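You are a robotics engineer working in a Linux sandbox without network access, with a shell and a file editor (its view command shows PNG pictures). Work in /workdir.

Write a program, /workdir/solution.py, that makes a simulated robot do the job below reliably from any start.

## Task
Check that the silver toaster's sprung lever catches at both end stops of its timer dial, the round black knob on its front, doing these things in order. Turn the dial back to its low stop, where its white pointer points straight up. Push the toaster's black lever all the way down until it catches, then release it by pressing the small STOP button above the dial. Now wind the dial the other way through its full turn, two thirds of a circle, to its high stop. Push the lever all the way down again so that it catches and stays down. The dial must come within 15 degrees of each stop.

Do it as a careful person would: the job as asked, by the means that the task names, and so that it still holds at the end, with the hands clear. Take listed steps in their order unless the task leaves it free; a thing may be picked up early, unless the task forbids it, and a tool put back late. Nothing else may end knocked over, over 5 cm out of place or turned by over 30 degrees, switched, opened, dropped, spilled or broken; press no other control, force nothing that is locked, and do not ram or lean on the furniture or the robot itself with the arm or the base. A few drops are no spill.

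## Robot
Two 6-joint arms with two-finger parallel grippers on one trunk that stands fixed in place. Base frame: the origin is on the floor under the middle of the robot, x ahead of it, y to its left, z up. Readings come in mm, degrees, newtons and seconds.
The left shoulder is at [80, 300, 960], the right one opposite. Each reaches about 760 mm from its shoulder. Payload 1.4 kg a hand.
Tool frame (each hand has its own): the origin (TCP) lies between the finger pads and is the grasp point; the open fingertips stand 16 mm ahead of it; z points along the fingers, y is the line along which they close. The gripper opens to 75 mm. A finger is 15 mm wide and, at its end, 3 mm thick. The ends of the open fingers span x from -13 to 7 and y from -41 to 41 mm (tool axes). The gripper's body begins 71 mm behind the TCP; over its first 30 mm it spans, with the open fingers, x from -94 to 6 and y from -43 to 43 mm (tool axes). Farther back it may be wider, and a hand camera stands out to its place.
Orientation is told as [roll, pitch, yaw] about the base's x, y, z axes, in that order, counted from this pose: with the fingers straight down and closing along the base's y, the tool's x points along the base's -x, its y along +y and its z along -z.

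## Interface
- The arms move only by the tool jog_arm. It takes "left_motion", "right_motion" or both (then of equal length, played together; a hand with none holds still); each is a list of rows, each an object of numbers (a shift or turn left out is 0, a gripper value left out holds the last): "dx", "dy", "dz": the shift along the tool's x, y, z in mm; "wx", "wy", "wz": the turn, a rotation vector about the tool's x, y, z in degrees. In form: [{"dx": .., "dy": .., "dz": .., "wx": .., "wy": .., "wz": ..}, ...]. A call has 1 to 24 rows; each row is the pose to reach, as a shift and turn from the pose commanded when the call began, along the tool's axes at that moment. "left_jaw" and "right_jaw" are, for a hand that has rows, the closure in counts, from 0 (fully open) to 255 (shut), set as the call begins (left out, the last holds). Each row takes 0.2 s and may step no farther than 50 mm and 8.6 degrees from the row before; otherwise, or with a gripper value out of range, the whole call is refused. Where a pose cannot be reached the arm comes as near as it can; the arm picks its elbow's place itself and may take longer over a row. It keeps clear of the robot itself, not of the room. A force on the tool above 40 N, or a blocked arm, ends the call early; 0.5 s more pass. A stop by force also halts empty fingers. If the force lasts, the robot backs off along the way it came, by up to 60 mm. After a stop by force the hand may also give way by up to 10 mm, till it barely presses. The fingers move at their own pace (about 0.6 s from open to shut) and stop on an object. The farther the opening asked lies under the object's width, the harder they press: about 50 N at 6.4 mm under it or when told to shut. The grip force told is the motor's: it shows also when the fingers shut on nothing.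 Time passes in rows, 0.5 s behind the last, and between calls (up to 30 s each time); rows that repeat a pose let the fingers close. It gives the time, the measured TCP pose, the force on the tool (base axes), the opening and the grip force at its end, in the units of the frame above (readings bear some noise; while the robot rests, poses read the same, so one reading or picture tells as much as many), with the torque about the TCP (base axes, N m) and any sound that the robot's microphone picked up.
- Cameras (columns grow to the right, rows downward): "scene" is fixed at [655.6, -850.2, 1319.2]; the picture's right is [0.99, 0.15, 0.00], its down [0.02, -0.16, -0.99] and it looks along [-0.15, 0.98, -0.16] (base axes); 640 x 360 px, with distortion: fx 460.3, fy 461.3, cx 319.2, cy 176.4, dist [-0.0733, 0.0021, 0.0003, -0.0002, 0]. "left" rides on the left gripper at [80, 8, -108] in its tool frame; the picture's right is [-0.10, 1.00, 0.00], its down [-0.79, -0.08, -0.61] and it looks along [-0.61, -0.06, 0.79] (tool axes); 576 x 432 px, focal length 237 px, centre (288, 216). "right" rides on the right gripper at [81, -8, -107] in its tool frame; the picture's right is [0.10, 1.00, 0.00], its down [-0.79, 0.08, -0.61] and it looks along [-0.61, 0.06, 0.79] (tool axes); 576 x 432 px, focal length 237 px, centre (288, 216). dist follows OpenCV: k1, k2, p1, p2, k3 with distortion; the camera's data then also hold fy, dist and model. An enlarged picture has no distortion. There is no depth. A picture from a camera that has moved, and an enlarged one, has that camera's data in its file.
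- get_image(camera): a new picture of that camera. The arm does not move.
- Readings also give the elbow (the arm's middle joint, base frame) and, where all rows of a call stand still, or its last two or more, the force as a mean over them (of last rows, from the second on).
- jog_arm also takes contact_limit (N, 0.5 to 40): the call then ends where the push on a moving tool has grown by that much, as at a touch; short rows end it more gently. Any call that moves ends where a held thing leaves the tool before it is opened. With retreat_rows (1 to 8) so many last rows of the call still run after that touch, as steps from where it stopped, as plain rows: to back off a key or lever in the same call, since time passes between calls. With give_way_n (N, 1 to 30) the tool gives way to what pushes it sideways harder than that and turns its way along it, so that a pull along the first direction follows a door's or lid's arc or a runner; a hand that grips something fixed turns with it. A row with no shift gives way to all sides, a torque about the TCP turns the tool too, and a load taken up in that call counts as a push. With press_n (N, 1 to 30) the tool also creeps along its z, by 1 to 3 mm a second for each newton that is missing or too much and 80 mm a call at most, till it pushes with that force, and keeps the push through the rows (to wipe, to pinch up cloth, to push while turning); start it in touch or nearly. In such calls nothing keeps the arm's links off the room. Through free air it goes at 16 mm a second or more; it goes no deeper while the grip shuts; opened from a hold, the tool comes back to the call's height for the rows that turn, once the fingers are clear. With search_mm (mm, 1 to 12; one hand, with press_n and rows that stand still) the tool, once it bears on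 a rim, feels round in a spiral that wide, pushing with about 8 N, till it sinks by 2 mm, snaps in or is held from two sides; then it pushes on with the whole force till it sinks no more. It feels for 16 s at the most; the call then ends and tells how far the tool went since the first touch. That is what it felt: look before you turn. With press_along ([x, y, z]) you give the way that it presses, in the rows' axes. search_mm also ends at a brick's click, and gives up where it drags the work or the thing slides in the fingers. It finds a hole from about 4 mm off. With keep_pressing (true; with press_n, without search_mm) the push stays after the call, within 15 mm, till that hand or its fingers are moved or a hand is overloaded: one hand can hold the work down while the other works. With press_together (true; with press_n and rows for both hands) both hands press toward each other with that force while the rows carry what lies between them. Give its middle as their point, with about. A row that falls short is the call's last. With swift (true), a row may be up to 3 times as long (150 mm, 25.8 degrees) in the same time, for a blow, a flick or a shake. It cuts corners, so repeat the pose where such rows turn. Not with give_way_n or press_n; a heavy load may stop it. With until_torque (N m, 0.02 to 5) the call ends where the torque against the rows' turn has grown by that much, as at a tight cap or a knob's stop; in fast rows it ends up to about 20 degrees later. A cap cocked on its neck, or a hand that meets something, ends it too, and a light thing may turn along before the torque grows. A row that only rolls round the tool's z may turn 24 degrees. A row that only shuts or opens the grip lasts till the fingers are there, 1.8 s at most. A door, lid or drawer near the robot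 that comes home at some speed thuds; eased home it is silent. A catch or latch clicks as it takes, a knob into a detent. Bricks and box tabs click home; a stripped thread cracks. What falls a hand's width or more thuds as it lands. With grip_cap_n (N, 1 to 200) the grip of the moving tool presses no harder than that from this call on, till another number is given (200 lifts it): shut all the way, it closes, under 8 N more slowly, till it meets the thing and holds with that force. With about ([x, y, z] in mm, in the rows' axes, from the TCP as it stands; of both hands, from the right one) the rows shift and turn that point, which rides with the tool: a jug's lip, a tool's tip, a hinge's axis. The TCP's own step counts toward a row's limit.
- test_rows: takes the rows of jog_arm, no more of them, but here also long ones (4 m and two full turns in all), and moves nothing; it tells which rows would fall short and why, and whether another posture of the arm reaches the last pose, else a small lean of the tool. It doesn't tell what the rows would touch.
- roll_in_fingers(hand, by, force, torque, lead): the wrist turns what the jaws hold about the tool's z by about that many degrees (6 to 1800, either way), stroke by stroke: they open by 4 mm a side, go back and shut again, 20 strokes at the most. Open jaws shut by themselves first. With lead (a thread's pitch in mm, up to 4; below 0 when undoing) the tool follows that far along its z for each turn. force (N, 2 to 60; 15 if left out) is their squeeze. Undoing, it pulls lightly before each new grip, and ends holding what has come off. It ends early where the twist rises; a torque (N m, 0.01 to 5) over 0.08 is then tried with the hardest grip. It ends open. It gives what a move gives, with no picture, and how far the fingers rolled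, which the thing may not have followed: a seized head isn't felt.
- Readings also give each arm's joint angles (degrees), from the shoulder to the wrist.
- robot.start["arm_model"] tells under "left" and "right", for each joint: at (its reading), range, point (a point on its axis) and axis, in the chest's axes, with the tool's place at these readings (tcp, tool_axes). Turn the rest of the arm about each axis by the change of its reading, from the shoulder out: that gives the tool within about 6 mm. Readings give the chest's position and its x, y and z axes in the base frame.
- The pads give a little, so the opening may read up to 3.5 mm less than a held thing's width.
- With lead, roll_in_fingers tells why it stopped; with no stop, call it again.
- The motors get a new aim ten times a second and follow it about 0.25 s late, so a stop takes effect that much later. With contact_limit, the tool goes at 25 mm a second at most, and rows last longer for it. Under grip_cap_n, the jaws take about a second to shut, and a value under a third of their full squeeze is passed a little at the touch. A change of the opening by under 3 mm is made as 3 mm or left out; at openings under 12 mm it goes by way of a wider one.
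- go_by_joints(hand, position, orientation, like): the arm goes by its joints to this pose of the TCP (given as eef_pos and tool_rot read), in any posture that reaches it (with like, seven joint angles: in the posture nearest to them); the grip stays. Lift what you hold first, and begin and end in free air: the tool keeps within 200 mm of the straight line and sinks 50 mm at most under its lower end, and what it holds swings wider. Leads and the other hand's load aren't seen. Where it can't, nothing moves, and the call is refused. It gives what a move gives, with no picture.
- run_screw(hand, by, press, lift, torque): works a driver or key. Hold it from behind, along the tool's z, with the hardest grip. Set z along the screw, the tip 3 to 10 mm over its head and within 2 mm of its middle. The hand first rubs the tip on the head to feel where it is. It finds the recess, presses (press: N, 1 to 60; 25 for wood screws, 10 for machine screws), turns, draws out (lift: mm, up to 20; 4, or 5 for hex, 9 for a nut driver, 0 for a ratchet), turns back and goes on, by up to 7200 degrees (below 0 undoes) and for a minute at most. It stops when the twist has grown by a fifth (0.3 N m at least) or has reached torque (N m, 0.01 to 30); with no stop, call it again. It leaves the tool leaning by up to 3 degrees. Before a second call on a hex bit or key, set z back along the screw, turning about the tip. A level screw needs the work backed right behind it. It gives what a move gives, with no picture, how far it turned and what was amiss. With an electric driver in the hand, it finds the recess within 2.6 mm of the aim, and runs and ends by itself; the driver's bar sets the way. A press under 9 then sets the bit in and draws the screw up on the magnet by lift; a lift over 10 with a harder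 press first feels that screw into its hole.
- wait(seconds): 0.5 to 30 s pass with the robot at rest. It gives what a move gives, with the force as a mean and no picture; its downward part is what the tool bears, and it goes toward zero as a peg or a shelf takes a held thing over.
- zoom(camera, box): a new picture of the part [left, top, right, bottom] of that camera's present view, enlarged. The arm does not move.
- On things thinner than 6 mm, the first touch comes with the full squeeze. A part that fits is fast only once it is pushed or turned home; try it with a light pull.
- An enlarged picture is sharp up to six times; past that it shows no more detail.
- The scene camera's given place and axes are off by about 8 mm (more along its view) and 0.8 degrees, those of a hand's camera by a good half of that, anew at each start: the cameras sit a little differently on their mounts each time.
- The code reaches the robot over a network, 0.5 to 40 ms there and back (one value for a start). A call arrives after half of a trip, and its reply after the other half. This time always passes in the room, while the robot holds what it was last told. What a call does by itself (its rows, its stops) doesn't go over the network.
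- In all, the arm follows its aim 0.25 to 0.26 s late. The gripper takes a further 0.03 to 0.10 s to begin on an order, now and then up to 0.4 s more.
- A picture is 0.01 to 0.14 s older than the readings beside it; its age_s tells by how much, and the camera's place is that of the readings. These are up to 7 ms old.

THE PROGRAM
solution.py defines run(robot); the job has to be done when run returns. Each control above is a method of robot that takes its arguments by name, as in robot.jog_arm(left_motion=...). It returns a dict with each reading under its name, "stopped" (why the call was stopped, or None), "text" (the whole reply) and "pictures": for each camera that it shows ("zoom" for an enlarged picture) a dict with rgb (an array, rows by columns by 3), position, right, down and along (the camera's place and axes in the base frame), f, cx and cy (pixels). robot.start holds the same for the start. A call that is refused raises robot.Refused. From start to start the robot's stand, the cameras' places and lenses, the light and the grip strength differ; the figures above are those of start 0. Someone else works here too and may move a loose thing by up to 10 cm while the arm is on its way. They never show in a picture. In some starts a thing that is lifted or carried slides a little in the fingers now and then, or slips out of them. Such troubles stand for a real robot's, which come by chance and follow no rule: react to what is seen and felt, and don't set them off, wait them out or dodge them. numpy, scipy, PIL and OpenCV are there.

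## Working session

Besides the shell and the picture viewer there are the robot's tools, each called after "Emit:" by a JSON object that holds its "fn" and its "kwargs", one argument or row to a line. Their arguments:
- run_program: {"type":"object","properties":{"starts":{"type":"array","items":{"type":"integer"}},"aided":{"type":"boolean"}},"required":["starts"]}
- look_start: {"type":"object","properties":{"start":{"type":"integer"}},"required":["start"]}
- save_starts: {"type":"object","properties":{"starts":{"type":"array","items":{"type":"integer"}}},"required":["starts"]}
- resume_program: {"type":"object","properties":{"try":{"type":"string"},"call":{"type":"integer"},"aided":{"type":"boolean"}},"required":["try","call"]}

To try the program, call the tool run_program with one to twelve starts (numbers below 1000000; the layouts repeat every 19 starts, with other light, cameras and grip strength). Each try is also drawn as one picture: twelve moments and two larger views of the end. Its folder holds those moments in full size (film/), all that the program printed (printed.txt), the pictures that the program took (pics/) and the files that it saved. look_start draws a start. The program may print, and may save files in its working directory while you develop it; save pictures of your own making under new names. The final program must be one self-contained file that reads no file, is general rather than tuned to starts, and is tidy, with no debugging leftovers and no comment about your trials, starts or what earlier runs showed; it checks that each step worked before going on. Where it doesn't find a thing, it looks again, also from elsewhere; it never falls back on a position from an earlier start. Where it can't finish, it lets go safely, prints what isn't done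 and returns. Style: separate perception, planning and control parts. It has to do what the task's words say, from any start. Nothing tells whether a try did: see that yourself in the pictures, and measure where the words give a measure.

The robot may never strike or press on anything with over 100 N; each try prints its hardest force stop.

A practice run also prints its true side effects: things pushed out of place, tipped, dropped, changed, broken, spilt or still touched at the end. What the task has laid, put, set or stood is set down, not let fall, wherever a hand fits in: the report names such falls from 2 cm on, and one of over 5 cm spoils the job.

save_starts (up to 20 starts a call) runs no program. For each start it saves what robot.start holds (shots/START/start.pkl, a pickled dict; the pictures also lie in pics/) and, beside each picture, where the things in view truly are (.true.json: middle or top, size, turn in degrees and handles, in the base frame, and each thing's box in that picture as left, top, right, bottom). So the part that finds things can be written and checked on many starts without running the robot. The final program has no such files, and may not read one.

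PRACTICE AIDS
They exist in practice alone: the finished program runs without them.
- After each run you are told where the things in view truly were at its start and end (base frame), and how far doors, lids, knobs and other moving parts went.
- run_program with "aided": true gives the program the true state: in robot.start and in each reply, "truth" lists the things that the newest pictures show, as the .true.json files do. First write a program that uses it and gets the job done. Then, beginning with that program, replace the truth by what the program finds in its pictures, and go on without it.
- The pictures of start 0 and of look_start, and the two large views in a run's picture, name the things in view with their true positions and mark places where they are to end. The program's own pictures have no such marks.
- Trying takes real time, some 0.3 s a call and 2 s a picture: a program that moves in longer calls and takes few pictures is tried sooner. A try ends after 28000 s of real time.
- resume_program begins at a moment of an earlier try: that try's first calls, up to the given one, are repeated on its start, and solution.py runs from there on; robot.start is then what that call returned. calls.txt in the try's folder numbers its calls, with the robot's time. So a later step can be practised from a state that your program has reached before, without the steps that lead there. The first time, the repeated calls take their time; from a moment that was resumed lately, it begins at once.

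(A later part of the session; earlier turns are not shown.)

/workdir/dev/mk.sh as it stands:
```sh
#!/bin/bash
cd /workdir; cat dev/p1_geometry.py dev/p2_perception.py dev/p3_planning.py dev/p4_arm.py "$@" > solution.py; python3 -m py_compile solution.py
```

```bash
cd /workdir; cat dev/p5_job.py
```

```text
# ----------------------------------------------------------------------- job

DIAL_GAP = 32.0          # of the fingers round the dial's bar
DIAL_TOLERANCE = 7.0
ATTEMPTS = 3


class Job:
    """The job's steps, each aimed and checked by the hand's camera."""

    def __init__(self, robot):
        self.arm = Arm(robot)
        self.camera = Camera(robot, self.arm)
        self.front = None        # the toaster's pose as last seen; it varies with the arm's posture
        self.anchor = None       # that pose as seen from the overview
        self.dial = None         # the last reading since the dial was touched
        self.lever = None        # the reading in the last picture

    def observe(self, doubt=1.0):
        """Update the toaster's pose, its dial and its lever from a new picture."""
        expected = shift(*self.front[:3, 3] - self.anchor[:3, 3]) @ self.anchor
        for sideways in (15.0, 30.0):
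            view = self.camera.look_at(apply(expected, np.vstack([DISC, BUTTON, SLOT, LEVER])))
            fit = track_front(view, expected, self.dial, sideways, doubt)
            if fit.support > 0.62 and fit.length > 70.0:
                dial = read_dial(view, fit.pose)
                self.dial = self.dial if dial is None else dial
                self.front, self.lever = fit.pose, read_lever(view, fit.pose)
                return
        raise Failed("the toaster isn't where it was expected")

    def move(self, target, **options):
        self.arm.move(self.front @ target, **options)

    def align(self, target, within, **options):
        """Bring the hand to a pose in the toaster's frame, within so much along its x, y and z."""
        for _ in range(5):
            self.move(target, **options)
            self.observe()
            place = apply(np.linalg.inv(self.front), self.arm.pose[:3, 3])
            miss = np.max(abs(place - target[:3, 3]) / within)
            if miss < 1.0:
                return
        if miss > 2.0:
            raise Failed("the hand doesn't get to its place")

    def inspect(self, distance=80.0, doubt=1.0):
        """Look at all controls from the overview."""
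        if self.arm.gap > 3.0:
            self.arm.set_gap(0.0)
        self.front = self.anchor
        self.move(overview(distance))
        self.observe(doubt)
        self.anchor = self.front

    def lever_is(self, travel):
        return self.lever is not None and abs(self.lever - travel) < 8.0

    def dial_is(self, angle, tolerance=DIAL_TOLERANCE):
        return self.dial is not None and abs(self.dial - angle) < tolerance

    def find_toaster(self):
        """Look from one lookout after another, and come in to the overview."""
        self.camera.calibrate()
        self.arm.rise(LOOKOUT_FLOOR)
        for lookout in lookouts():
            self.arm.move(lookout)
            self.arm.reset_aim()
            self.camera.calibrate()
            fit = search_front(self.camera.look())[0]
            if fit.support > 0.75 and fit.length > 200.0:
                break
        else:
            raise Failed("the toaster wasn't found")
        self.anchor, self.dial = fit.pose, None
        self.inspect(distance=130.0, doubt=4.0)
        self.inspect(doubt=4.0)

    def rehearse(self, start, end):
        """Go through a stroke's rolls backward, off the dial, and note where it seems to be."""
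        places = []
        for roll in np.linspace(end, start, int(np.ceil(abs(end - start) / 50.0)) + 1):
            self.move(off_dial(roll))
            try:
                self.observe()
            except Failed:
                if roll in (start, end):    # in between, the hand may hide too much
                    raise
            places.append(self.front[:3, 3])
        return places[::-1]

    def stroke(self, start, end):
        """Grip the dial's bar, roll the hand from start to end and let go."""
        self.arm.set_gap(DIAL_GAP)
        places = self.rehearse(start, end)
        self.align(at_dial(start, 18.0), within=(5.0, 4.5, 4.5))
        self.align(at_dial(start, GRIP_CLEARANCE), within=(2.5, 3.5, 3.5), step=8.0, free=False)
        self.dial = None
        self.arm.set_gap(0.0)
        if not 6.0 < self.arm.gap < 15.0:
            raise Failed("the fingers missed the dial's bar")
        self.arm.follow(stroke_path(self.front, start, end, places), free=False)
        self.arm.set_gap(DIAL_GAP)
        self.front = shift(*places[-1] - places[0]) @ self.front
        self.move(off_dial(end), free=False)
        self.arm.reset_aim()

    def turn_dial(self, goal):
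        """Turn the dial stroke by stroke, till its pointer shows at this end stop."""
        for _ in range(4):
            if self.dial is None:
                raise Failed("the dial's pointer doesn't show")
            if self.dial_is(goal):
                return
            self.stroke(*plan_stroke(self.dial, goal))
            self.inspect()
        if not self.dial_is(goal, DIAL_TOLERANCE + 3.0):
            raise Failed("the dial doesn't get to its stop")

    def latch_lever(self):
        """Push the lever home with the shut fingers, lift them off and see that it stays."""
        self.align(over_lever(14.0, back=30.0), within=(12.0, 12.0, 10.0))
        self.align(over_lever(10.0), within=(3.0, 6.0, 4.5))
        self.move(over_lever(8.0 - LEVER_TRAVEL, back=2.0), step=8.0, free=False)
        with suppress(Stopped):    # the lever's own stop may end this move
            self.move(over_lever(-12.0 - LEVER_TRAVEL, back=2.0), step=2.5, free=False)
        self.move(over_lever(14.0, back=10.0), free=False)
        self.observe()
        if not self.lever_is(LEVER_TRAVEL):
            raise Failed("the lever didn't catch")

    def press_stop(self):
        """Push the button in, bit by bit, to one bit past its click."""
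        self.move(at_button(0.0), step=8.0, free=False)
        nudge = shift(*self.front[:3, :3] @ [2.5, 0.0, 1.5])
        for _ in range(7):
            clicked = self.arm.heard("click")
            self.arm.send([nudge @ self.arm.aim] * 2)
            if clicked:
                break

    def release_lever(self):
        """Get the lever up; tell whether STOP did it, rather than the timer."""
        self.align(at_button(35.0), within=(15.0, 12.0, 12.0))
        self.align(at_button(10.0), within=(3.5, 5.0, 3.5))
        still_down = self.lever_is(LEVER_TRAVEL)
        if still_down:
            self.press_stop()
        self.move(at_button(35.0), free=False)
        self.inspect()
        if not self.lever_is(0.0):
            raise Failed("STOP didn't release the lever")
        return still_down

    def latch_and_release(self):
        if self.lever_is(LEVER_TRAVEL):    # its timer may be about to end, so begin afresh
            self.release_lever()
        self.latch_lever()
        if not self.release_lever():
            raise Failed("the lever rose before STOP was pressed")

    def latch_and_leave(self):
        if not self.lever_is(LEVER_TRAVEL):
            self.latch_lever()
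        self.inspect()
        if not (self.lever_is(LEVER_TRAVEL) and self.dial_is(DIAL_HIGH, 12.0)):
            raise Failed("the lever isn't down with the dial at its high stop")
        self.move(overview(160.0))

    def let_go(self):
        """Open the fingers and back away from the toaster."""
        self.arm.set_gap(DIAL_GAP)
        if self.front is not None:
            room = -apply(np.linalg.inv(self.front), self.arm.pose[:3, 3])[0]
            away = self.front[:3, 0] * min(room - 110.0, 0.0)
            self.arm.move(shift(*away) @ self.arm.pose, free=False)
        self.arm.reset_aim()
        self.front = None


def run(robot):
    job = Job(robot)
    steps = [("turning the dial to its low stop", partial(job.turn_dial, DIAL_LOW)),
             ("latching the lever and releasing it with STOP", job.latch_and_release),
             ("winding the dial to its high stop", partial(job.turn_dial, DIAL_HIGH)),
             ("latching the lever again", job.latch_and_leave)]
    for number, (name, step) in enumerate(steps):
        for _ in range(ATTEMPTS):
            try:
                if job.front is None:
                    job.find_toaster()
                step()
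                break
            except (Failed, robot.Refused) as trouble:
                print(f"Trouble in {name}: {trouble}")
                with suppress(Failed, robot.Refused):
                    job.let_go()
        else:
            print("Not done: " + "; ".join(name for name, _ in steps[number:]))
            return
    print("Done: the lever caught at both end stops of the dial.")
```

```bash
cd /workdir; cat dev/p1_geometry.py dev/p4_arm.py
```

```text
"""Check that the toaster's lever catches at both end stops of its timer dial.

The left hand does the whole job. Its camera is first calibrated on the fingers;
every step is then aimed by fitting an outline of the toaster's controls to a
fresh picture, and checked in another one. Lengths are in mm, angles in degrees,
poses are 4 x 4 matrices.
"""
from collections import namedtuple
from contextlib import suppress
from functools import partial
from itertools import product

import cv2
import numpy as np
from scipy.ndimage import map_coordinates
from scipy.spatial.transform import Rotation


class Failed(Exception):
    """A step didn't work out."""


class Stopped(Failed):
    """The robot ended a move early."""


# ------------------------------------------------------------------ geometry

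FINGERS_DOWN = np.diag([-1.0, 1.0, -1.0])


def turn(x=0.0, y=0.0, z=0.0):
    """The pose that turns by this rotation vector."""
    pose = np.eye(4)
    pose[:3, :3] = Rotation.from_rotvec([x, y, z], degrees=True).as_matrix()
    return pose


def shift(x=0.0, y=0.0, z=0.0):
    pose = np.eye(4)
    pose[:3, 3] = x, y, z
    return pose


def apply(pose, points):
    return np.asarray(points, float) @ pose[:3, :3].T + pose[:3, 3]


def motion_between(start, end):
    """Shift and rotation vector from one pose to another, in the first one's axes."""
    step = np.linalg.inv(start) @ end
    return np.r_[step[:3, 3], Rotation.from_matrix(step[:3, :3]).as_rotvec(degrees=True)]


def moved(pose, motion):
    return pose @ shift(*motion[:3]) @ turn(*motion[3:])


def tool_pose(position, angles):
    pose = shift(*position)
    pose[:3, :3] = Rotation.from_euler("xyz", angles, degrees=True).as_matrix() @ FINGERS_DOWN
    return pose


def tool_angles(pose):
    return Rotation.from_matrix(pose[:3, :3] @ FINGERS_DOWN).as_euler("xyz", degrees=True)


def grid(*axes):
    return np.stack(np.meshgrid(*axes, indexing="ij"), -1).reshape(-1, len(axes))


def span(reach, step):
    count = int(round(reach / step))
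    return step * np.arange(-count, count + 1)


def block(xs, ys, zs, rounding=0.0):
    """Points whose convex hull is a box with rounded edges."""
    low, high = np.array([xs, ys, zs], float).T
    cores = grid(*zip(low + rounding, high - rounding))
    if not rounding:
        return cores
    ways = grid(*[[-1.0, 0.0, 1.0]] * 3)
    ways = ways[ways.any(1)]
    ways /= np.linalg.norm(ways, axis=1, keepdims=True)
    return (cores[:, None] + rounding * ways).reshape(-1, 3)


def cylinder(xs, radius):
    around = np.radians(np.arange(0, 360, 7.5))
    return np.array([[x, radius * np.cos(a), radius * np.sin(a)] for x in xs for a in around])


# -------------------------------------------------------------------- shapes
# The toaster's frame lies where the dial's axis meets the front: x into the
# toaster, y to the left, z up. The dial's angle is a turn about x from straight up.

DIAL_LOW, DIAL_HIGH = 0.0, 240.0
DISC_FACE, BAR_TOP = -8.0, -20.0
BUTTON_MIDDLE = np.array([-6.5, 0.0, 55.0])
LEVER_TOP = np.array([-16.0, 75.0, 109.5])
LEVER_TRAVEL = 55.0

DISC = cylinder((-1.0, -6.7), 16.8)
BAR = block((BAR_TOP, DISC_FACE), (-5.0, 5.0), (-16.5, 16.5))
BUTTON = block((-6.2, -3.8), (-15.8, 15.8), (43.2, 66.8))
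SLOT = block((0.0, 0.0), (71.25, 78.75), (15.2, 117.5))
LEVER = block((-27.9, -3.0), (55.6, 94.2), (96.2, 109.5), rounding=3.0)

# A finger in the tool's frame, with y counted outward from its pad: the edge that
# the hand's camera sees, from the back over the tip, and a hull round all of it.
FINGER_EDGE = np.array([[-27.9, 0.0, -18.6], [-6.2, 0.0, 12.0], [6.3, 0.0, 12.5],
                        [8.4, 1.8, 10.3], [9.0, 6.0, -15.8]])
FINGER_HULL = np.array([[-7, -1, 13], [7, -1, 14], [9, 3, 12], [10, -1, -70], [10, 31, -70],
                        [-64, -1, -70], [-64, 31, -70]], float)
GRIPPER_BODY = block((-94.0, 12.0), (-60.0, 60.0), (-101.0, -66.0))
FINGER_LEAD = np.array([-6.2, 0.0, 12.0])    # the corner that meets an upright face
FINGER_HEEL = np.array([6.3, 0.0, 12.5])     # the corner that meets a level top


def both_fingers(shape, gap):
    return [(shape + [0, gap / 2, 0]) * [1, side, 1] for side in (-1, 1)]


# ------------------------------------------------------------------- control

SQUEEZE = 15.0           # newtons; so light that the fingers give at the dial's stops


class Kinematics:
    """The arm's chain of joints, from the model that the robot tells."""

    def __init__(self, start):
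        model = start["arm_model"]["left"]
        self.used = [k for k, axis in enumerate(model["axis"]) if any(axis)]
        chest = shift(*start["chest position"])
        chest[:3, :3] = np.transpose(start["chest axes"])
        tool = shift(*model["tcp"])
        tool[:3, :3] = Rotation.from_matrix(np.transpose(model["tool_axes"])).as_matrix()
        self.tool = chest @ tool
        self.rest = np.array(model["at"])[self.used]
        self.points = apply(chest, model["point"])[self.used]
        axes = np.array(model["axis"])[self.used] @ chest[:3, :3].T
        self.axes = axes / np.linalg.norm(axes, axis=1, keepdims=True)

    def forward(self, joints):
        """The tool's pose, and its motion (tool axes) for a degree of each joint."""
        chain, columns = np.eye(4), []
        for point, axis, angle in zip(self.points, self.axes, joints - self.rest):
            columns.append((apply(chain, point), chain[:3, :3] @ axis))
            chain = chain @ shift(*point) @ turn(*axis * angle) @ shift(*-point)
        pose = chain @ self.tool
        back = pose[:3, :3].T
        return pose, np.transpose([
            np.r_[back @ np.cross(np.radians(axis), pose[:3, 3] - point), back @ axis]
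            for point, axis in columns])

    def inverse(self, goal, joints):
        for _ in range(40):
            pose, effect = self.forward(joints)
            miss = motion_between(pose, goal)
            if abs(miss).max() < 0.01:
                return joints
            step = np.linalg.solve(effect.T @ effect + 1e-3 * np.eye(6), effect.T @ miss)
            joints = joints + step / max(1.0, abs(step).max() / 15.0)
        raise Failed("a pose is out of the arm's reach")


class Friction:
    """How far each joint's command has to lead it: a bias, and a band to either side."""

    def __init__(self):
        band = np.array([0.25, 0.7, 0.55, 0.55, 0.4, 0.3])
        self.state = np.column_stack([np.zeros(6), band])
        self.doubt = np.array([np.diag([0.3, 0.5 * width]) ** 2 for width in band])

    def lead(self, sides):
        return self.state[:, 0] + sides * self.state[:, 1]

    def sides(self, leads):
        return np.clip((leads - self.state[:, 0]) / np.maximum(self.state[:, 1], 0.05), -1, 1)

    def learn(self, joint, side, lead):
        """One step of a Kalman filter, on a joint that has just run freely."""
        doubt = self.doubt[joint] + np.diag([0.06, 0.03]) ** 2
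        mix = np.array([1.0, side])
        gain = doubt @ mix / (mix @ doubt @ mix + 0.13 ** 2)
        self.state[joint] += gain * (lead - mix @ self.state[joint])
        self.doubt[joint] = doubt - np.outer(gain, mix @ doubt)


class Arm:
    """The left arm. It keeps count of the commanded pose, which the soft joints trail."""

    def __init__(self, robot):
        self.robot = robot
        self.model = Kinematics(robot.start)
        self.friction = Friction()
        self.note(robot.start)
        self.aim = self.pose

    def note(self, reply):
        self.reply = reply
        self.pose = tool_pose(reply["left_eef_pos"], reply["left_tool_rot"])
        self.gap = reply["left_finger_gap"]
        joints = np.array(reply["left_joint angles"])[self.model.used]
        self.joints = self.model.inverse(self.pose, joints)

    def send(self, aims, **options):
        """Command these poses as they are."""
        for first in range(0, len(aims), 24):
            part = aims[first:first + 24]
            rows = [dict(zip(("dx", "dy", "dz", "wx", "wy", "wz"),
                             motion_between(self.aim, aim).tolist())) for aim in part]
            self.note(self.robot.jog_arm(left_motion=rows, **options))
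            self.aim = part[-1]
            if self.reply["stopped"]:
                self.aim = self.pose
                raise Stopped(f"the arm was stopped: {self.reply['stopped']}")

    def reset_aim(self):
        """Command the present pose outright: a stop or a release may have changed the command."""
        self.aim = self.pose
        self.note(self.robot.go_by_joints(hand="left", position=self.aim[:3, 3].tolist(),
                                          orientation=tool_angles(self.aim).tolist(),
                                          like=self.reply["left_joint angles"]))

    def follow(self, path, free=True, **options):
        """Take the tool itself along a path, each joint's command leading by its friction.

        A free move touches nothing, so the friction is learnt from how it ends.
        """
        joints = self.joints
        sides = self.friction.sides(self.model.inverse(self.aim, joints) - joints)
        run = np.zeros(6)
        aims = []
        for pose in path:
            step = self.model.inverse(pose, joints) - joints
            joints = joints + step
            sides = np.clip(sides + step / 0.08, -1, 1)
            run = np.where(run * step >= 0, run + step, step)
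            aims.append(self.model.forward(joints + self.friction.lead(sides))[0])
        before = self.joints
        self.send(aims, **options)
        leads = self.model.inverse(self.aim, self.joints) - self.joints
        ran = (abs(sides) == 1) & ((abs(run) > 1.0) | (sides * (self.joints - before) > 0.1))
        for joint in np.flatnonzero(ran & free):
            self.friction.learn(joint, sides[joint], leads[joint])

    def move(self, goal, step=25.0, **options):
        self.follow(straight(self.pose, goal, step), **options)

    def rise(self, height):
        """Go up to this height unless higher, a little toward the trunk for room at the counter."""
        climb = height - self.pose[2, 3]
        if climb > 0:
            self.move(shift(-0.15 * climb, 0.0, climb) @ self.pose)

    def heard(self, sound):
        lines = self.reply["text"].splitlines()
        return any(line.startswith("heard") and sound in line for line in lines)

    def set_gap(self, gap):
        self.send([self.aim], left_jaw=int(round(255 * (1 - gap / 75.0))), grip_cap_n=SQUEEZE)


class Camera:
    """The left hand's camera."""

    def __init__(self, robot, arm):
        self.robot, self.arm = robot, arm
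        self.mount = None
        self.whole = self.view(robot.start["pictures"]["left"])

    def view(self, picture):
        mount = np.eye(4) if self.mount is None else self.mount
        return View(picture, self.arm.pose, self.arm.gap, mount)

    def calibrate(self):
        """Find how the camera sits on the hand, unless that is known."""
        if self.mount is None:
            edges = np.vstack(both_fingers(FINGER_EDGE, self.arm.gap))
            self.mount = find_mount(self.look_at(apply(self.arm.pose, edges)))

    def look(self):
        self.whole = self.view(self.robot.get_image(camera="left")["pictures"]["left"])
        return self.whole

    def look_at(self, points):
        """An enlarged picture that holds these points."""
        then = self.whole.tool @ np.linalg.inv(self.arm.pose)
        pixels = self.whole.project(apply(then, points))
        size = np.array(self.whole.grey.shape[::-1])
        low, high = np.clip(pixels.min(0) - 25, 0, size), np.clip(pixels.max(0) + 25, 0, size)
        half = size * np.clip(((high - low) / size).max(), 1 / 3, 1 / 1.6) / 2
        middle = np.clip((low + high) / 2, half, size - half)
        box = np.round(np.r_[middle - half, middle + half]).astype(int).tolist()
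        return self.view(self.robot.zoom(camera="left", box=box)["pictures"]["zoom"])
```

```bash
cd /workdir; cat dev/p2_perception.py
```

```text
# ---------------------------------------------------------------- perception

Outline = namedtuple("Outline", "points normals")
Fit = namedtuple("Fit", "pose support length")    # the share and the length of outline on edges


class View:
    """A picture of the hand's camera, with what the hand hides in it."""

    def __init__(self, picture, tool, gap, mount):
        self.rgb = np.asarray(picture["rgb"], np.float32)
        self.grey = cv2.GaussianBlur(self.rgb.mean(2), (0, 0), 0.8)
        self.focal = picture["f"]
        self.centre = np.array([picture["cx"], picture["cy"]]) - 0.5
        self.tool, self.gap = tool, gap
        told = shift(*picture["position"])
        told[:3, :3] = np.column_stack([picture["right"], picture["down"], picture["along"]])
        self.camera = tool @ mount @ np.linalg.inv(tool) @ told
        self.to_camera = np.linalg.inv(self.camera)
        self.hidden = np.zeros(self.grey.shape, np.uint8)
        for part in [GRIPPER_BODY, *both_fingers(FINGER_HULL, gap)]:
            self.cover(self.hidden, apply(tool, part))

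    def project(self, points):
        local = apply(self.to_camera, points)
        return self.centre + self.focal * local[..., :2] / np.maximum(local[..., 2:], 1.0)

    def scale(self, pose):
        """Pixels per mm at this place."""
        return self.focal / max(apply(self.to_camera, pose[:3, 3])[2], 50.0)

    def cover(self, mask, points):
        hull = cv2.convexHull(np.round(self.project(points)).astype(np.int32))
        cv2.fillConvexPoly(mask, hull, 1)
        cv2.polylines(mask, [hull], True, 1, 4)

    def sample(self, pixels, image=None):
        image = self.grey if image is None else image
        return map_coordinates(image, np.moveaxis(pixels, -1, 0)[::-1], order=1, mode="nearest")

    def shows(self, pixels, hidden=None):
        hidden = self.hidden if hidden is None else hidden
        where = np.moveaxis(pixels, -1, 0)[::-1]
        return map_coordinates(hidden, where, order=0, cval=1) == 0

    def slopes(self, blur):
        """Which way the picture gets brighter, as vectors of length 0 to 1."""
        level = np.log(cv2.GaussianBlur(self.grey, (0, 0), blur) + 10.0)
        slope = np.dstack(np.gradient(level)[::-1]) * blur
        slope /= np.linalg.norm(slope, axis=2, keepdims=True) + 0.06
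        slope[self.hidden > 0] = 0
        slope[[0, -1]] = slope[:, [0, -1]] = 0
        return slope


def trace(view, pose, corners, spacing):
    """Evenly spaced points on a line, with the normals to its right in the picture."""
    steps = np.diff(view.project(apply(pose, corners)), axis=0)
    lengths = np.linalg.norm(steps, axis=1) + 1e-9
    ends = np.r_[0, np.cumsum(lengths)]
    stride = spacing * view.scale(pose)
    marks = np.arange(stride / 2, ends[-1], stride)
    side = np.searchsorted(ends, marks) - 1
    points = np.column_stack([np.interp(marks, ends, corners[:, k]) for k in range(3)])
    return Outline(points, steps[side, ::-1] * [1, -1] / lengths[side, None])


def silhouette(view, pose, solid, spacing, behind=None):
    """The outline of a convex solid, without what lies behind another one."""
    pixels = view.project(apply(pose, solid)).astype(np.float32)
    ring = cv2.convexHull(pixels, returnPoints=False)[:, 0]
    outline = trace(view, pose, solid[np.r_[ring, ring[0]]], spacing)
    if behind is None:
        return outline
    covered = np.zeros_like(view.hidden)
    view.cover(covered, apply(pose, behind))
    free = view.shows(view.project(apply(pose, outline.points)), covered)
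    return Outline(outline.points[free], outline.normals[free])


def joined(outlines):
    return Outline(*(np.concatenate(part) for part in zip(*outlines)))


def front_outline(view, pose, spacing, dial, travel, glowing):
    """The dark parts of the toaster's front; the lever's slot isn't one while it glows."""
    bar = None if dial is None else apply(turn(x=dial), BAR)
    lever = LEVER - [0, 0, travel]
    parts = [silhouette(view, pose, DISC, spacing, behind=bar),
             silhouette(view, pose, BUTTON, spacing),
             silhouette(view, pose, lever, spacing)]
    if not glowing:
        parts.append(silhouette(view, pose, SLOT, spacing, behind=lever))
    return joined(parts)


def finger_outline(view, pose, spacing):
    one, other = both_fingers(FINGER_EDGE, view.gap)
    return joined([trace(view, pose, one[::-1], spacing), trace(view, pose, other, spacing)])


def edge_scores(view, slopes, pose, outline, shifts):
    """How well the outline lies on dark-to-bright edges, for each shift of it."""
    if not len(outline.points):
        return np.zeros(len(shifts))
    points = apply(view.to_camera @ pose, outline.points).astype(np.float32)
    x, y, z = (shifts @ view.to_camera[:3, :3].T).T.astype(np.float32)
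    height, width = view.grey.shape
    total = np.zeros(len(shifts), np.float32)
    for point, normal in zip(points, outline.normals):
        zoom = view.focal / np.maximum(z + point[2], 1.0)
        columns = np.clip((x + point[0]) * zoom + view.centre[0] + 0.5, 0, width - 1).astype(int)
        rows = np.clip((y + point[1]) * zoom + view.centre[1] + 0.5, 0, height - 1).astype(int)
        total += slopes[rows, columns] @ normal
    return total / len(points)


def best_place(view, poses, outline_at, sideways, depth):
    """The best of these poses, each tried with shifts across and along the view."""
    slopes = view.slopes(max(1.0, view.scale(poses[0])))
    sight = poses[0][:3, 3] - view.camera[:3, 3]
    ways = np.vstack([view.camera[:3, :2].T, sight / np.linalg.norm(sight)])
    shifts = grid(span(sideways, 1.5), span(sideways, 1.5), span(depth, 5.0)) @ ways
    scores = np.array([edge_scores(view, slopes, pose, outline_at(pose, 4.0), shifts)
                       for pose in poses])
    which, where = np.unravel_index(scores.argmax(), scores.shape)
    return shift(*shifts[where]) @ poses[which]


def edge_offsets(view, pixels, normals, reach):
    """Distance along each normal to the nearby dark-to-bright edge, NaN where there is none."""
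    steps = span(reach + 2.0, 0.5)
    line = pixels[:, None] + steps[:, None] * normals[:, None]
    along = normals[:, None, ::-1] * [1, -1]
    level = sum(view.sample(line + k * along) for k in (-1, 0, 1)) / 3
    rise = np.gradient(level, axis=1)
    peak = (rise >= np.roll(rise, 1, 1)) & (rise >= np.roll(rise, -1, 1)) & (abs(steps) <= reach)
    strength = peak * rise / (level + 10.0) * np.exp(-0.5 * (steps / reach) ** 2)
    best = strength.argmax(1)[:, None]
    top = np.take_along_axis(rise, best, 1)
    weight = np.clip(rise - 0.5 * top, 0, None) * (abs(steps - steps[best]) <= 2.0)
    offsets = weight @ steps / (weight.sum(1) + 1e-9)
    return np.where((strength.max(1) > 0.008) & (top[:, 0] > 0.8), offsets, np.nan)


def fit_outline(view, pose, outline_at, doubt):
    """Draw the outline onto the picture's edges; doubt is how far it may turn."""
    first, scale = pose, view.scale(pose)
    prior = np.diag(1.0 / np.array([20.0] * 3 + [doubt] * 3) ** 2)
    for reach in np.maximum(scale * np.array([4.0, 3.0, 2.0, 1.5, 1.0, 1.0]), 2.0):
        outline = outline_at(pose, 1.5)
        pixels = view.project(apply(pose, outline.points))
        shown = view.shows(pixels)
        offsets = edge_offsets(view, pixels, outline.normals, reach)
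        used = shown & np.isfinite(offsets)
        if used.sum() < 20:
            return Fit(pose, 0.0, 0.0)
        points, normals = outline.points[used], outline.normals[used]
        edges = pixels[used] + offsets[used, None] * normals

        def misses(candidate):
            return np.sum((edges - view.project(apply(candidate, points))) * normals, axis=1)

        for _ in range(3):
            miss = misses(pose)
            effect = np.column_stack([miss - misses(moved(pose, d)) for d in 0.1 * np.eye(6)]) / 0.1
            weighted = effect.T / (1 + (4 * miss / reach) ** 2)
            pull = weighted @ miss - prior @ motion_between(first, pose)
            pose = moved(pose, np.linalg.solve(weighted @ effect + prior, pull))
    close = np.sum(abs(misses(pose)) < max(0.8, 0.45 * scale))
    return Fit(pose, close / shown.sum(), 1.5 * close)


def find_mount(view):
    """The correction of the camera's place that puts the fingers where they show, or None."""
    vivid = 2 * view.rgb.max(2) - view.rgb.min(2)
    view.grey = cv2.GaussianBlur(vivid, (0, 0), 1.0)
    view.hidden[:] = 0

    def outline_at(pose, spacing):
        return finger_outline(view, pose, spacing / 2)

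    guess = best_place(view, [view.tool], outline_at, sideways=10.0, depth=20.0)
    fit = fit_outline(view, guess, outline_at, doubt=0.2)
    return np.linalg.inv(fit.pose) @ view.tool if fit.support > 0.75 else None


def merit(fit):
    return fit.support ** 4 * fit.length


def track_front(view, expected, dial=None, sideways=15.0, doubt=1.0):
    """Fit the toaster's front near its expected pose, whether it is on or off.

    A shadow beside a control can pass for its edge, so the fit sets out from several guesses.
    """
    poses = [expected @ turn(x=roll) for roll in span(max(doubt, 4.0), 2.0)]
    states = [partial(front_outline, view, dial=dial, travel=travel, glowing=glowing)
              for travel, glowing in product((0.0, LEVER_TRAVEL), (False, True))]
    guesses = [best_place(view, poses, state, sideways, depth=15.0) for state in states]
    fits = [(fit_outline(view, guess, state, doubt), state)
            for guess, state in product([expected, *guesses], states)]
    fit, state = max(fits, key=lambda pair: merit(pair[0]))
    turned = [fit_outline(view, fit.pose @ turn(x=roll), state, doubt) for roll in (-4.0, 4.0)]
    return max([fit, *turned], key=merit)


def search_front(view):
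    """Fit the toaster's front anywhere ahead of the camera; the best fits come first."""
    ahead = shift(*view.camera[:3, 3] + [330.0, 0.0, 0.0])
    shifts = grid(np.geomspace(170, 620, 19) - 330.0, span(260, 4.0), np.arange(-170, 90, 4.0))
    slopes = view.slopes(1.5)
    scores = np.zeros(len(shifts))
    for roll in (-4.0, 4.0):
        pose = ahead @ turn(x=roll)
        outline = joined([silhouette(view, pose, part, 6.0) for part in (DISC, BUTTON)])
        scores = np.maximum(scores, edge_scores(view, slopes, pose, outline, shifts))
    pixels = view.project(ahead[:3, 3] + shifts)
    fits = []
    for _ in range(5):
        best = scores.argmax()
        scores[np.linalg.norm(pixels - pixels[best], axis=1) < 10] = -1
        for yaw in (-20.0, 0.0, 20.0):
            guess = shift(*shifts[best]) @ ahead @ turn(z=yaw)
            fits.append(track_front(view, guess, sideways=4.5, doubt=8.0))
    return sorted(fits, key=merit, reverse=True)


def read_dial(view, pose):
    """The angle of the white pointer, or None unless it and all of its round show."""
    if not view.shows(view.project(apply(pose, cylinder([BAR_TOP], 15.0)))).all():
        return None
    angles = np.arange(-60.0, 300.0)
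    radii = np.linspace(6.0, 14.0, 9)

    def stripe(across):
        sine, cosine = np.sin(np.radians(angles))[:, None], np.cos(np.radians(angles))[:, None]
        y, z = across * cosine - radii * sine, across * sine + radii * cosine
        pixels = view.project(apply(pose, np.dstack([np.full_like(y, BAR_TOP), y, z])))
        return np.median(view.sample(pixels), axis=1)

    white = sum(stripe(across) for across in (-1.0, 0.0, 1.0)) / 3
    black = np.maximum(stripe(-3.5), stripe(3.5))
    best = np.argmax(white - black)
    if white[best] < 1.5 * black[best] + 10:
        return None
    near = abs(angles - angles[best]) < 20
    weight = np.clip(white - (white[best] + black[best]) / 2, 0, None) * near
    return float(weight @ angles / weight.sum())


def read_lever(view, pose):
    """How far the lever is down, or None where it doesn't show."""
    slopes = view.slopes(max(1.0, 0.5 * view.scale(pose)))
    travels = np.arange(-3.0, LEVER_TRAVEL + 4.0, 0.5)
    scores = []
    for travel in travels:
        lowered = pose @ shift(z=-travel)
        outline = silhouette(view, lowered, LEVER, 2.0)
        scores.append(edge_scores(view, slopes, lowered, outline, np.zeros((1, 3)))[0])
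    return float(travels[np.argmax(scores)]) if max(scores) > 0.3 else None
```

```bash
cd /workdir; cat dev/p3_planning.py; cat dev/rec.py dev/inject.py dev/spike.py
```

```text
# ------------------------------------------------------------------ planning
# Poses of the tool in the toaster's frame. The hand leans down by TILT: then its
# camera, which hangs below it, clears the counter and its body clears the toaster.

TILT = 25.0
MAX_ROLL = 85.0          # of the hand about the dial's axis, for room over the counter
MAX_SKEW = 20.0          # between bar and fingers; closing turns the dial by as much
OVERTURN = 3.0           # to come home to an end stop
GRIP_CLEARANCE = 4.0     # between the fingertips and the dial's disc
LOOKOUT_FLOOR = 1015.0   # from this height on, the hand passes well over the counter


def hand_at(point, corner=FINGER_LEAD, tilt=TILT):
    """The tool's pose with a corner of the fingertips at this point."""
    return shift(*point) @ tool_pose([0, 0, 0], [0, tilt - 90.0, 0]) @ shift(*-corner)


def at_dial(roll, clearance):
    """The fingers astride the dial's bar, so far from the disc."""
    return turn(x=roll) @ hand_at([DISC_FACE - clearance, 0.0, -2.0])


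def off_dial(roll):
    """Back from the dial and raised, where the hand can roll freely."""
    return shift(z=15.0) @ at_dial(roll, 45.0)


def over_lever(height, back=0.0):
    """The shut fingers so far over the raised lever."""
    return hand_at(LEVER_TOP + [-back, 0.0, height], FINGER_HEEL)


def at_button(clearance):
    """The shut fingers so far from STOP; they aim high, as a push makes them sag."""
    return hand_at(BUTTON_MIDDLE + [-clearance, 0.0, 3.0])


def overview(distance=80.0):
    """All controls show below the shut fingers."""
    return hand_at([-distance, 15.0, 85.0])


def lookouts():
    """Poses in the base frame from which to look over the counter for the toaster."""
    return [tool_pose(position, [0.0, TILT - 90.0, 0.0])
            for position in ([400, 100, 1050], [400, 0, 1080], [400, 250, 1080], [340, 100, 1120])]


def plan_stroke(angle, goal):
    """The hand's roll before and after the grip that turns the dial farthest toward the goal."""
    way = np.sign(goal - angle)
    strokes = []
    for half_turns in (-180.0, 0.0, 180.0, 360.0):
        start = np.clip(angle - half_turns, -MAX_ROLL, MAX_ROLL)
        end = np.clip(goal + way * OVERTURN - half_turns, -MAX_ROLL, MAX_ROLL)
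        if -5.0 <= way * (start + half_turns - angle) <= MAX_SKEW:
            strokes.append((way * (end + half_turns), start, end))
    return max(strokes)[1:]


def eased(count):
    """Shares of a way, in steps that are short at both of its ends."""
    return 0.5 - 0.5 * np.cos(np.pi * np.arange(1, count + 1) / count)


def straight(start, end, step=25.0):
    motion = motion_between(start, end)
    steps = max(np.linalg.norm(motion[:3]) / step, np.linalg.norm(motion[3:]) / 6.0)
    return [moved(start, share * motion) for share in eased(int(np.ceil(1.6 * steps)) + 1)]


def stroke_path(front, start, end, places):
    """The hand's way round the dial's axis, in the base frame.

    The arm's readings err differently at each roll. The places are where the dial
    seems to be at evenly spaced rolls from start to end; the way drifts as they do.
    """
    drifts = np.array(places) - places[0]
    marks = np.linspace(0.0, 1.0, len(drifts))
    return [shift(*(np.interp(share, marks, drift) for drift in drifts.T))
            @ front @ at_dial(start + share * (end - start), GRIP_CLEARANCE)
            for share in eased(int(np.ceil(abs(end - start) / 4.0)) + 1)]




# ---- development recorder
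import pickle as _pk
np.set_printoptions(precision=1,suppress=True,linewidth=200)
class Rec:
    def __init__(s,robot):
        s._r=robot; s.start=robot.start; s.Refused=robot.Refused; s.log=[('start',{},robot.start)]
    def __getattr__(s,name):
        def call(**kw):
            r=getattr(s._r,name)(**kw); s.log.append((name,kw,r))
            if name in('jog_arm','go_by_joints','wait'):
                x=[l[:150] for l in r['text'].split('\n') if not l.startswith(('time','left_','right_','chest','left joints allow'))]
                if x or r['stopped']: print('      !',len(s.log)-1,r['time'],r['stopped'],x)
            return r
        return call
    def save(s): _pk.dump(s.log,open('log.pkl','wb'))
_run=run
_lines=[]
def _say(*a,**k): _lines.append(' '.join(map(str,a)))
_tf=track_front; _last=[None]
def track_front(*a,**k):
    f=_tf(*a,**k); _last[0]=f; return f
_obs=Job.observe
def _observe(self,*a,**k):
    import sys
    try: _obs(self,*a,**k)
    finally:
        f=_last[0]; arm=self.arm; rel=np.linalg.inv(self.front)@arm.pose
        fr=sys._getframe(1); tag=fr.f_code.co_name
        if tag in('align','inspect'): tag=fr.f_back.f_code.co_name+':'+tag
        lag=Rotation.from_matrix(arm.aim[:3,:3]@arm.pose[:3,:3].T).as_rotvec(degrees=True)
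        _say(len(arm.robot.log)-1,arm.reply['time'],tag,'P',motion_between(np.eye(4),f.pose),round(f.support,2),int(f.length),'dial',self.dial and round(self.dial,1),'lev',self.lever,'lead',apply(rel,FINGER_LEAD),'gap',arm.gap,'lag',arm.aim[:3,3]-arm.pose[:3,3],lag,flush=True)
Job.observe=_observe
_fm=find_mount
def find_mount(v):
    m=_fm(v); print('mount',None if m is None else motion_between(np.eye(4),m)); return m
_sf=search_front
def search_front(v):
    F=_sf(v); print('search',[(round(float(f.support),2),int(f.length)) for f in F[:6]],motion_between(np.eye(4),F[0].pose)); return F
def run(robot):
    rec=Rec(robot)
    try: _run(rec)
    finally: rec.save(); open('obs.txt','w').write('\n'.join(_lines)+'\n')


# ---- development: one injected failure in each step
_count={'path':0,'stop':0,'lever':0}
_sp=stroke_path
def stroke_path(*a):
    _count['path']+=1
    if _count['path'] in (1,4): raise Failed('injected, gripping the dial')
    return _sp(*a)
_ab=at_button
def at_button(c):
    if c==0.0:
        _count['stop']+=1
        if _count['stop']==1: raise Failed('injected, before STOP')
    return _ab(c)
_ol=over_lever
def over_lever(h,back=0.0):
    if h<0 and _count['path']>=5:
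        _count['lever']+=1
        if _count['lever']==1: h=-25.0     # a push that falls short
    return _ol(h,back)


# ---- development: how hard does the lever land?
def _run(robot):
    job=Job(robot); job.find_toaster()
    for slow in (False,True):
        for limit in (8,12,16,24,8,12,16,24):
            job.align(over_lever(14.0, back=30.0), within=(12.0, 12.0, 10.0))
            job.align(over_lever(10.0), within=(3.0, 6.0, 4.5))
            hit=False
            try:
                if slow:
                    job.move(over_lever(8.0 - LEVER_TRAVEL, back=2.0), step=8.0, free=False)
                    mid=apply(np.linalg.inv(job.front)@job.arm.pose,FINGER_HEEL)
                    job.move(over_lever(-12.0 - LEVER_TRAVEL, back=2.0), step=2.5, free=False, contact_limit=limit)
                else:
                    mid=None; job.move(over_lever(-12.0 - LEVER_TRAVEL, back=2.0), step=8.0, free=False, contact_limit=limit)
            except Stopped as e: hit=str(e)[20:110]
            end=apply(np.linalg.inv(job.front)@job.arm.pose,FINGER_HEEL)
            job.move(over_lever(14.0, back=10.0), free=False); job.observe()
            print('slow',slow,'limit',limit,mid,end,'lever',job.lever,hit)
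            if job.lever_is(55): job.release_lever()
            else: job.inspect()
            job.arm.reset_aim()
```

```bash
cd /workdir; dev/mk.sh dev/p5_job.py dev/rec.py; ls runs; cat dev/push.py dev/show.py
```

```text
002_start1
003_start0
004_start0
005_start0
006_start0
006_start1
006_start2
007_start1
007_start3
007_start4
007_start5
007_start6
007_start7
008_start10
008_start11
008_start12
008_start13
008_start8
008_start9
009_start1234
009_start14
009_start15
009_start16
009_start17
009_start18
010_start10
010_start12
011_start101
011_start19
011_start2025
011_start250
011_start3307
011_start333333
011_start48113
011_start577
011_start60912
011_start7741
011_start81236
011_start904417
012_start3307
013_start3307
import sys,glob
exec(open('dev/show.py').read().split("if __name__")[0])
for run in sys.argv[1:]:
    V,P,L=load(run)
    for i in P:
        if P[i][1]=='latch_lever:align' and L[i+1][0]=='jog_arm' and len(L[i+1][1]['left_motion'])>12:
            F=P[i][0]; r0=L[i-1][2]; r=L[i+1][2]
            tip=lambda r:apply(np.linalg.inv(F)@tool_pose(r['left_eef_pos'],r['left_tool_rot']),FINGER_HEEL)
            print(run[5:],i,'from',tip(r0),'to',tip(r),'F',np.array(r['left_ft_force']),'T',r['left_ft_torque'],'cmd',round(np.linalg.norm([L[i+1][1]['left_motion'][-1][k] for k in('dx','dy','dz')]),1),r['stopped'] and 'STOP')
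"""python3 dev/show.py run out.png cols idx...  : draws the fit of these calls (pose from printed.txt)"""
import pickle,sys,re,os
exec(open('dev/p1_geometry.py').read()+open('dev/p2_perception.py').read())
np.set_printoptions(precision=1,suppress=True,linewidth=200)
def load(run):
    L=pickle.load(open(run+'/log.pkl','rb')); txt=''.join(open(f).read() for f in (run+'/printed.txt',run+'/obs.txt') if os.path.exists(f))
    nums=lambda s:np.array(s.split(),float)
    m=re.search(r'mount \[(.*?)\]',txt); M=moved(np.eye(4),nums(m.group(1))) if m else np.eye(4)
    P={int(m.group(1)):(moved(np.eye(4),nums(m.group(3))),m.group(2),m.group(4),m.group(5)) for m in re.finditer(r'^(\d+) [\d.]+ (\S+) P \[(.*?)\].*?dial (\S+) lev (\S+)',txt,re.M)}
    V={}; r=L[0][2]
    for i,(n,kw,x) in enumerate(L):
        if n in('jog_arm','go_by_joints','wait'): r=x
        if n in('get_image','zoom'): V[i]=(lambda x=x,r=r:View(list(x['pictures'].values())[0],tool_pose(r['left_eef_pos'],r['left_tool_rot']),r['left_finger_gap'],M))
    return V,P,L
def draw(v,P,dial,lever,glowing):
    im=v.rgb.astype(np.uint8).copy()
    for q in v.project(apply(P,front_outline(v,P,2.5,dial,lever,glowing).points)): cv2.circle(im,tuple(np.round(q*16).astype(int)),10,(0,255,0),-1,cv2.LINE_AA,4)
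    return im
def sheet(ims,name,cols=3):
    ims=ims+[ims[0]*0]*(-len(ims)%cols)
    cv2.imwrite(name,np.vstack([np.hstack(ims[i:i+cols]) for i in range(0,len(ims),cols)])[...,::-1])
if __name__=='__main__':
    ims=[]
    for spec in sys.argv[3:]:
        run,idx=spec.split(':'); V,P,L=load('runs/'+run)
        for i in map(int,idx.split(',')):
            v=V[i]()
            if i in P:
                p,tag,d,l=P[i]; down=l!='None' and float(l)>30
                im=draw(v,p,None if d=='None' else float(d),55 if down else 0,down)
            else: im=v.rgb.astype(np.uint8).copy()
            im=cv2.resize(im,(576,432)); cv2.putText(im,f'{run[4:]} {i}',(5,20),0,.6,(255,0,0),2); ims.append(im)
    sheet(ims,sys.argv[1],int(sys.argv[2]))
```

Emit:
{"fn": "run_program", "kwargs": {
  "starts": [3307,1,15]
}}

```text
start 3307: the program ran to its end; ended at 184 s after 102 calls; force stops 0; side effects: none; picture: runs/014_start3307/film.png
truly, at the start (base frame, mm): browning dial middle [592.0, -3.0, 971.0], turned to 100.0 degrees (shut 0.0, open 240.0); toaster lever middle [684.0, 53.0, 1054.0], slid to -0.0 (shut 0.0, open 55.0); toaster cancel button middle [595.0, -3.0, 1026.0], slid to -0.0 (shut 0.0, open 2.0); dishwasher power button middle [325.0, -399.0, 752.0], slid to -0.0 (shut 0.0, open 2.0); dishwasher start button middle [325.0, -459.0, 752.0], slid to -0.0 (shut 0.0, open 2.0); leftover egg roll middle [559.0, 370.0, 934.0], turned -90.0 degrees; side plate middle [580.0, 370.0, 924.0], turned -90.0 degrees; left hot plate knob middle [607.0, -225.0, 944.0], turned to 0.0 degrees (shut 0.0, open 165.0); dishwasher door middle [353.0, -484.0, 496.0], turned to -0.0 degrees (shut 0.0, open 88.0)
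truly, at the end (base frame, mm): browning dial middle [591.0, -2.0, 971.0], turned to 239.9 degrees (shut 0.0, open 240.0); toaster lever middle [684.0, 54.0, 999.0], slid to 54.5 (shut 0.0, open 55.0); toaster cancel button middle [595.0, -2.0, 1026.0], slid to -0.0 (shut 0.0, open 2.0); dishwasher power button middle [325.0, -399.0, 752.0], slid to -0.0 (shut 0.0, open 2.0); dishwasher start button middle [325.0, -459.0, 752.0], slid to -0.0 (shut 0.0, open 2.0); left hot plate knob middle [607.0, -225.0, 944.0], turned to 0.0 degrees (shut 0.0, open 165.0); toaster middle [740.0, 43.0, 1016.0], turned -90.0 degrees; leftover egg roll middle [559.0, 370.0, 934.0], turned -90.0 degrees; red kettle middle [744.0, -245.0, 1075.0], turned -28.0 degrees; kettle lid middle [755.0, -225.0, 1112.0], turned -28.0 degrees; side plate middle [580.0, 370.0, 924.0], turned -90.0 degrees; leftover egg roll middle [597.0, 370.0, 934.0], turned -90.0 degrees; dishwasher door middle [353.0, -484.0, 496.0], turned to -0.0 degrees (shut 0.0, open 88.0)
truly, parts that move: browning dial turns from 0 (shut) to 240 (open) degrees: 100 at the start, -0 to 240 on the way, 239.9 at the end; toaster lever slides from 0 (shut) to 55 (open) mm: -0 at the start, -0 to 54.8 on the way, 54.5 at the end; toaster cancel button slides from 0 (shut) to 2 (open) mm: -0 at the start, -0 to 1.8 on the way, -0 at the end; dishwasher power button slides from 0 (shut) to 2 (open) mm: -0 at the start, -0 to -0 on the way, -0 at the end; dishwasher start button slides from 0 (shut) to 2 (open) mm: -0 at the start, -0 to -0 on the way, -0 at the end; left hot plate knob turns from 0 (shut) to 165 (open) degrees: 0 at the start, 0 to 0 on the way, 0 at the end; dishwasher door turns from 0 (shut) to 88 (open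) degrees: -0 at the start, -0 to -0 on the way, -0 at the end
mount [-1.1  3.5 -1.7 -0.6 -0.   0.1]
search [(0.94, 411), (0.94, 409), (0.94, 409), (0.5, 238), (0.46, 225), (0.5, 159)] [ 598.2   -7.  1003.7   -2.9   -1.3    1.9]
      ! 45 77.8 None ['heard: pop, click']
Done: the lever caught at both end stops of the dial.

start 1: the program ran to its end; ended at 185 s after 103 calls; force stops 0; side effects: none; picture: runs/014_start1/film.png
truly, at the start (base frame, mm): browning dial middle [592.0, -3.0, 971.0], turned to 100.0 degrees (shut 0.0, open 240.0); toaster lever middle [684.0, 53.0, 1054.0], slid to -0.0 (shut 0.0, open 55.0); toaster cancel button middle [595.0, -3.0, 1026.0], slid to -0.0 (shut 0.0, open 2.0); dishwasher power button middle [325.0, -399.0, 752.0], slid to -0.0 (shut 0.0, open 2.0); dishwasher start button middle [325.0, -459.0, 752.0], slid to -0.0 (shut 0.0, open 2.0); leftover egg roll middle [559.0, 370.0, 934.0], turned -90.0 degrees; side plate middle [580.0, 370.0, 924.0], turned -90.0 degrees; leftover egg roll middle [597.0, 370.0, 934.0], turned -90.0 degrees; left hot plate knob middle [607.0, -225.0, 944.0], turned to 0.0 degrees (shut 0.0, open 165.0); right hot plate knob middle [607.0, -410.0, 944.0], turned to 0.0 degrees (shut 0.0, open 165.0); dishwasher door middle [353.0, -484.0, 496.0], turned to -0.0 degrees (shut 0.0, open 88.0)
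truly, at the end (base frame, mm): browning dial middle [592.0, -2.0, 971.0], turned to 240.0 degrees (shut 0.0, open 240.0); toaster lever middle [684.0, 53.0, 999.0], slid to 54.5 (shut 0.0, open 55.0); toaster cancel button middle [595.0, -2.0, 1026.0], slid to -0.0 (shut 0.0, open 2.0); dishwasher power button middle [325.0, -399.0, 752.0], slid to -0.0 (shut 0.0, open 2.0); dishwasher start button middle [325.0, -459.0, 752.0], slid to -0.0 (shut 0.0, open 2.0); left hot plate knob middle [607.0, -225.0, 944.0], turned to 0.0 degrees (shut 0.0, open 165.0); toaster middle [740.0, 43.0, 1016.0], turned -90.0 degrees; right hot plate knob middle [607.0, -410.0, 944.0], turned to 0.0 degrees (shut 0.0, open 165.0); leftover egg roll middle [559.0, 370.0, 934.0], turned -90.0 degrees; red kettle middle [744.0, -245.0, 1075.0], turned -28.0 degrees; kettle lid middle [755.0, -225.0, 1112.0], turned -28.0 degrees; side plate middle [580.0, 370.0, 924.0], turned -90.0 degrees; leftover egg roll middle [597.0, 370.0, 934.0], turned -90.0 degrees; dishwasher door middle [353.0, -484.0, 496.0], turned to -0.0 degrees (shut 0.0, open 88.0)
truly, parts that move: browning dial turns from 0 (shut) to 240 (open) degrees: 100 at the start, -0 to 240 on the way, 240 at the end; toaster lever slides from 0 (shut) to 55 (open) mm: -0 at the start, -0 to 54.9 on the way, 54.5 at the end; toaster cancel button slides from 0 (shut) to 2 (open) mm: -0 at the start, -0 to 2.5 on the way, -0 at the end; dishwasher power button slides from 0 (shut) to 2 (open) mm: -0 at the start, -0 to -0 on the way, -0 at the end; dishwasher start button slides from 0 (shut) to 2 (open) mm: -0 at the start, -0 to -0 on the way, -0 at the end; left hot plate knob turns from 0 (shut) to 165 (open) degrees: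 0 at the start, 0 to 0 on the way, 0 at the end; right hot plate knob turns from 0 (shut) to 165 (open) degrees: 0 at the start, 0 to 0 on the way, 0 at the end; dishwasher door turns from 0 (shut) to 88 (open) degrees: -0 at the start, -0 to -0 on the way, -0 at the end
mount [-1.8  1.  -0.5 -0.3 -0.1  0.2]
search [(0.92, 405), (0.92, 403), (0.92, 403), (0.53, 259), (0.51, 141), (0.47, 153)] [ 597.5   -6.4 1003.5   -2.9   -2.2    0.9]
      ! 45 77.9 None ['heard: pop']
      ! 46 78.9 None ['heard: click']
Done: the lever caught at both end stops of the dial.

start 15: the program ran to its end; ended at 186 s after 102 calls; force stops 0; side effects: none; picture: runs/014_start15/film.png
truly, at the start (base frame, mm): browning dial middle [592.0, -3.0, 971.0], turned to 100.0 degrees (shut 0.0, open 240.0); toaster lever middle [684.0, 53.0, 1054.0], slid to -0.0 (shut 0.0, open 55.0); toaster cancel button middle [595.0, -3.0, 1026.0], slid to -0.0 (shut 0.0, open 2.0); dishwasher power button middle [325.0, -399.0, 752.0], slid to -0.0 (shut 0.0, open 2.0); dishwasher start button middle [325.0, -459.0, 752.0], slid to -0.0 (shut 0.0, open 2.0); leftover egg roll middle [559.0, 370.0, 934.0], turned -90.0 degrees; side plate middle [580.0, 370.0, 924.0], turned -90.0 degrees; leftover egg roll middle [597.0, 370.0, 934.0], turned -90.0 degrees; left hot plate knob middle [607.0, -225.0, 944.0], turned to 0.0 degrees (shut 0.0, open 165.0); right hot plate knob middle [607.0, -410.0, 944.0], turned to 0.0 degrees (shut 0.0, open 165.0); dishwasher program dial middle [323.0, -632.0, 762.0], turned to -0.0 degrees (shut 0.0, open 240.0); dishwasher door middle [353.0, -484.0, 496.0], turned to -0.0 degrees (shut 0.0, open 88.0)
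truly, at the end (base frame, mm): browning dial middle [592.0, -2.0, 971.0], turned to 240.0 degrees (shut 0.0, open 240.0); toaster lever middle [684.0, 53.0, 999.0], slid to 54.5 (shut 0.0, open 55.0); toaster cancel button middle [595.0, -2.0, 1026.0], slid to -0.0 (shut 0.0, open 2.0); dishwasher power button middle [325.0, -399.0, 752.0], slid to -0.0 (shut 0.0, open 2.0); dishwasher start button middle [325.0, -459.0, 752.0], slid to -0.0 (shut 0.0, open 2.0); left hot plate knob middle [607.0, -225.0, 944.0], turned to 0.0 degrees (shut 0.0, open 165.0); toaster middle [740.0, 43.0, 1016.0], turned -90.0 degrees; right hot plate knob middle [607.0, -410.0, 944.0], turned to 0.0 degrees (shut 0.0, open 165.0); dishwasher program dial middle [323.0, -632.0, 762.0], turned to -0.0 degrees (shut 0.0, open 240.0); leftover egg roll middle [559.0, 370.0, 934.0], turned -90.0 degrees; kettle lid middle [755.0, -225.0, 1112.0], turned -28.0 degrees; side plate middle [580.0, 370.0, 924.0], turned -90.0 degrees; red kettle middle [744.0, -245.0, 1075.0], turned -28.0 degrees; leftover egg roll middle [597.0, 370.0, 934.0], turned -90.0 degrees; dishwasher door middle [353.0, -484.0, 496.0], turned to -0.0 degrees (shut 0.0, open 88.0)
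truly, parts that move: browning dial turns from 0 (shut) to 240 (open) degrees: 100 at the start, -0 to 240 on the way, 240 at the end; toaster lever slides from 0 (shut) to 55 (open) mm: -0 at the start, -0 to 54.9 on the way, 54.5 at the end; toaster cancel button slides from 0 (shut) to 2 (open) mm: -0 at the start, -0 to 2 on the way, -0 at the end; dishwasher power button slides from 0 (shut) to 2 (open) mm: -0 at the start, -0 to -0 on the way, -0 at the end; dishwasher start button slides from 0 (shut) to 2 (open) mm: -0 at the start, -0 to -0 on the way, -0 at the end; left hot plate knob turns from 0 (shut) to 165 (open) degrees: 0 at the start, 0 to 0 on the way, 0 at the end; right hot plate knob turns from 0 (shut) to 165 (open) degrees: 0 at the start, 0 to 0 on the way, 0 at the end; dishwasher program dial turns from 0 (shut) to 240 (open) degrees: -0 at the start, -0 to -0 on the way, -0 at the end
mount [ 0.8 -1.4 -0.  -0.5 -0.1  0.3]
search [(0.95, 460), (0.93, 450), (0.93, 448), (0.43, 216), (0.43, 142), (0.39, 201)] [597.4  -4.4 970.6   2.    3.4  -0.1]
      ! 24 48.0 None ["left hand out of reach, approached as far as the arm can: row 1 (row 1: the arm can't take that pose from this posture; short by 0.0 mm and 4.0 degree"]
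      ! 45 79.0 None ['heard: pop, click']
Done: the lever caught at both end stops of the dial.
```

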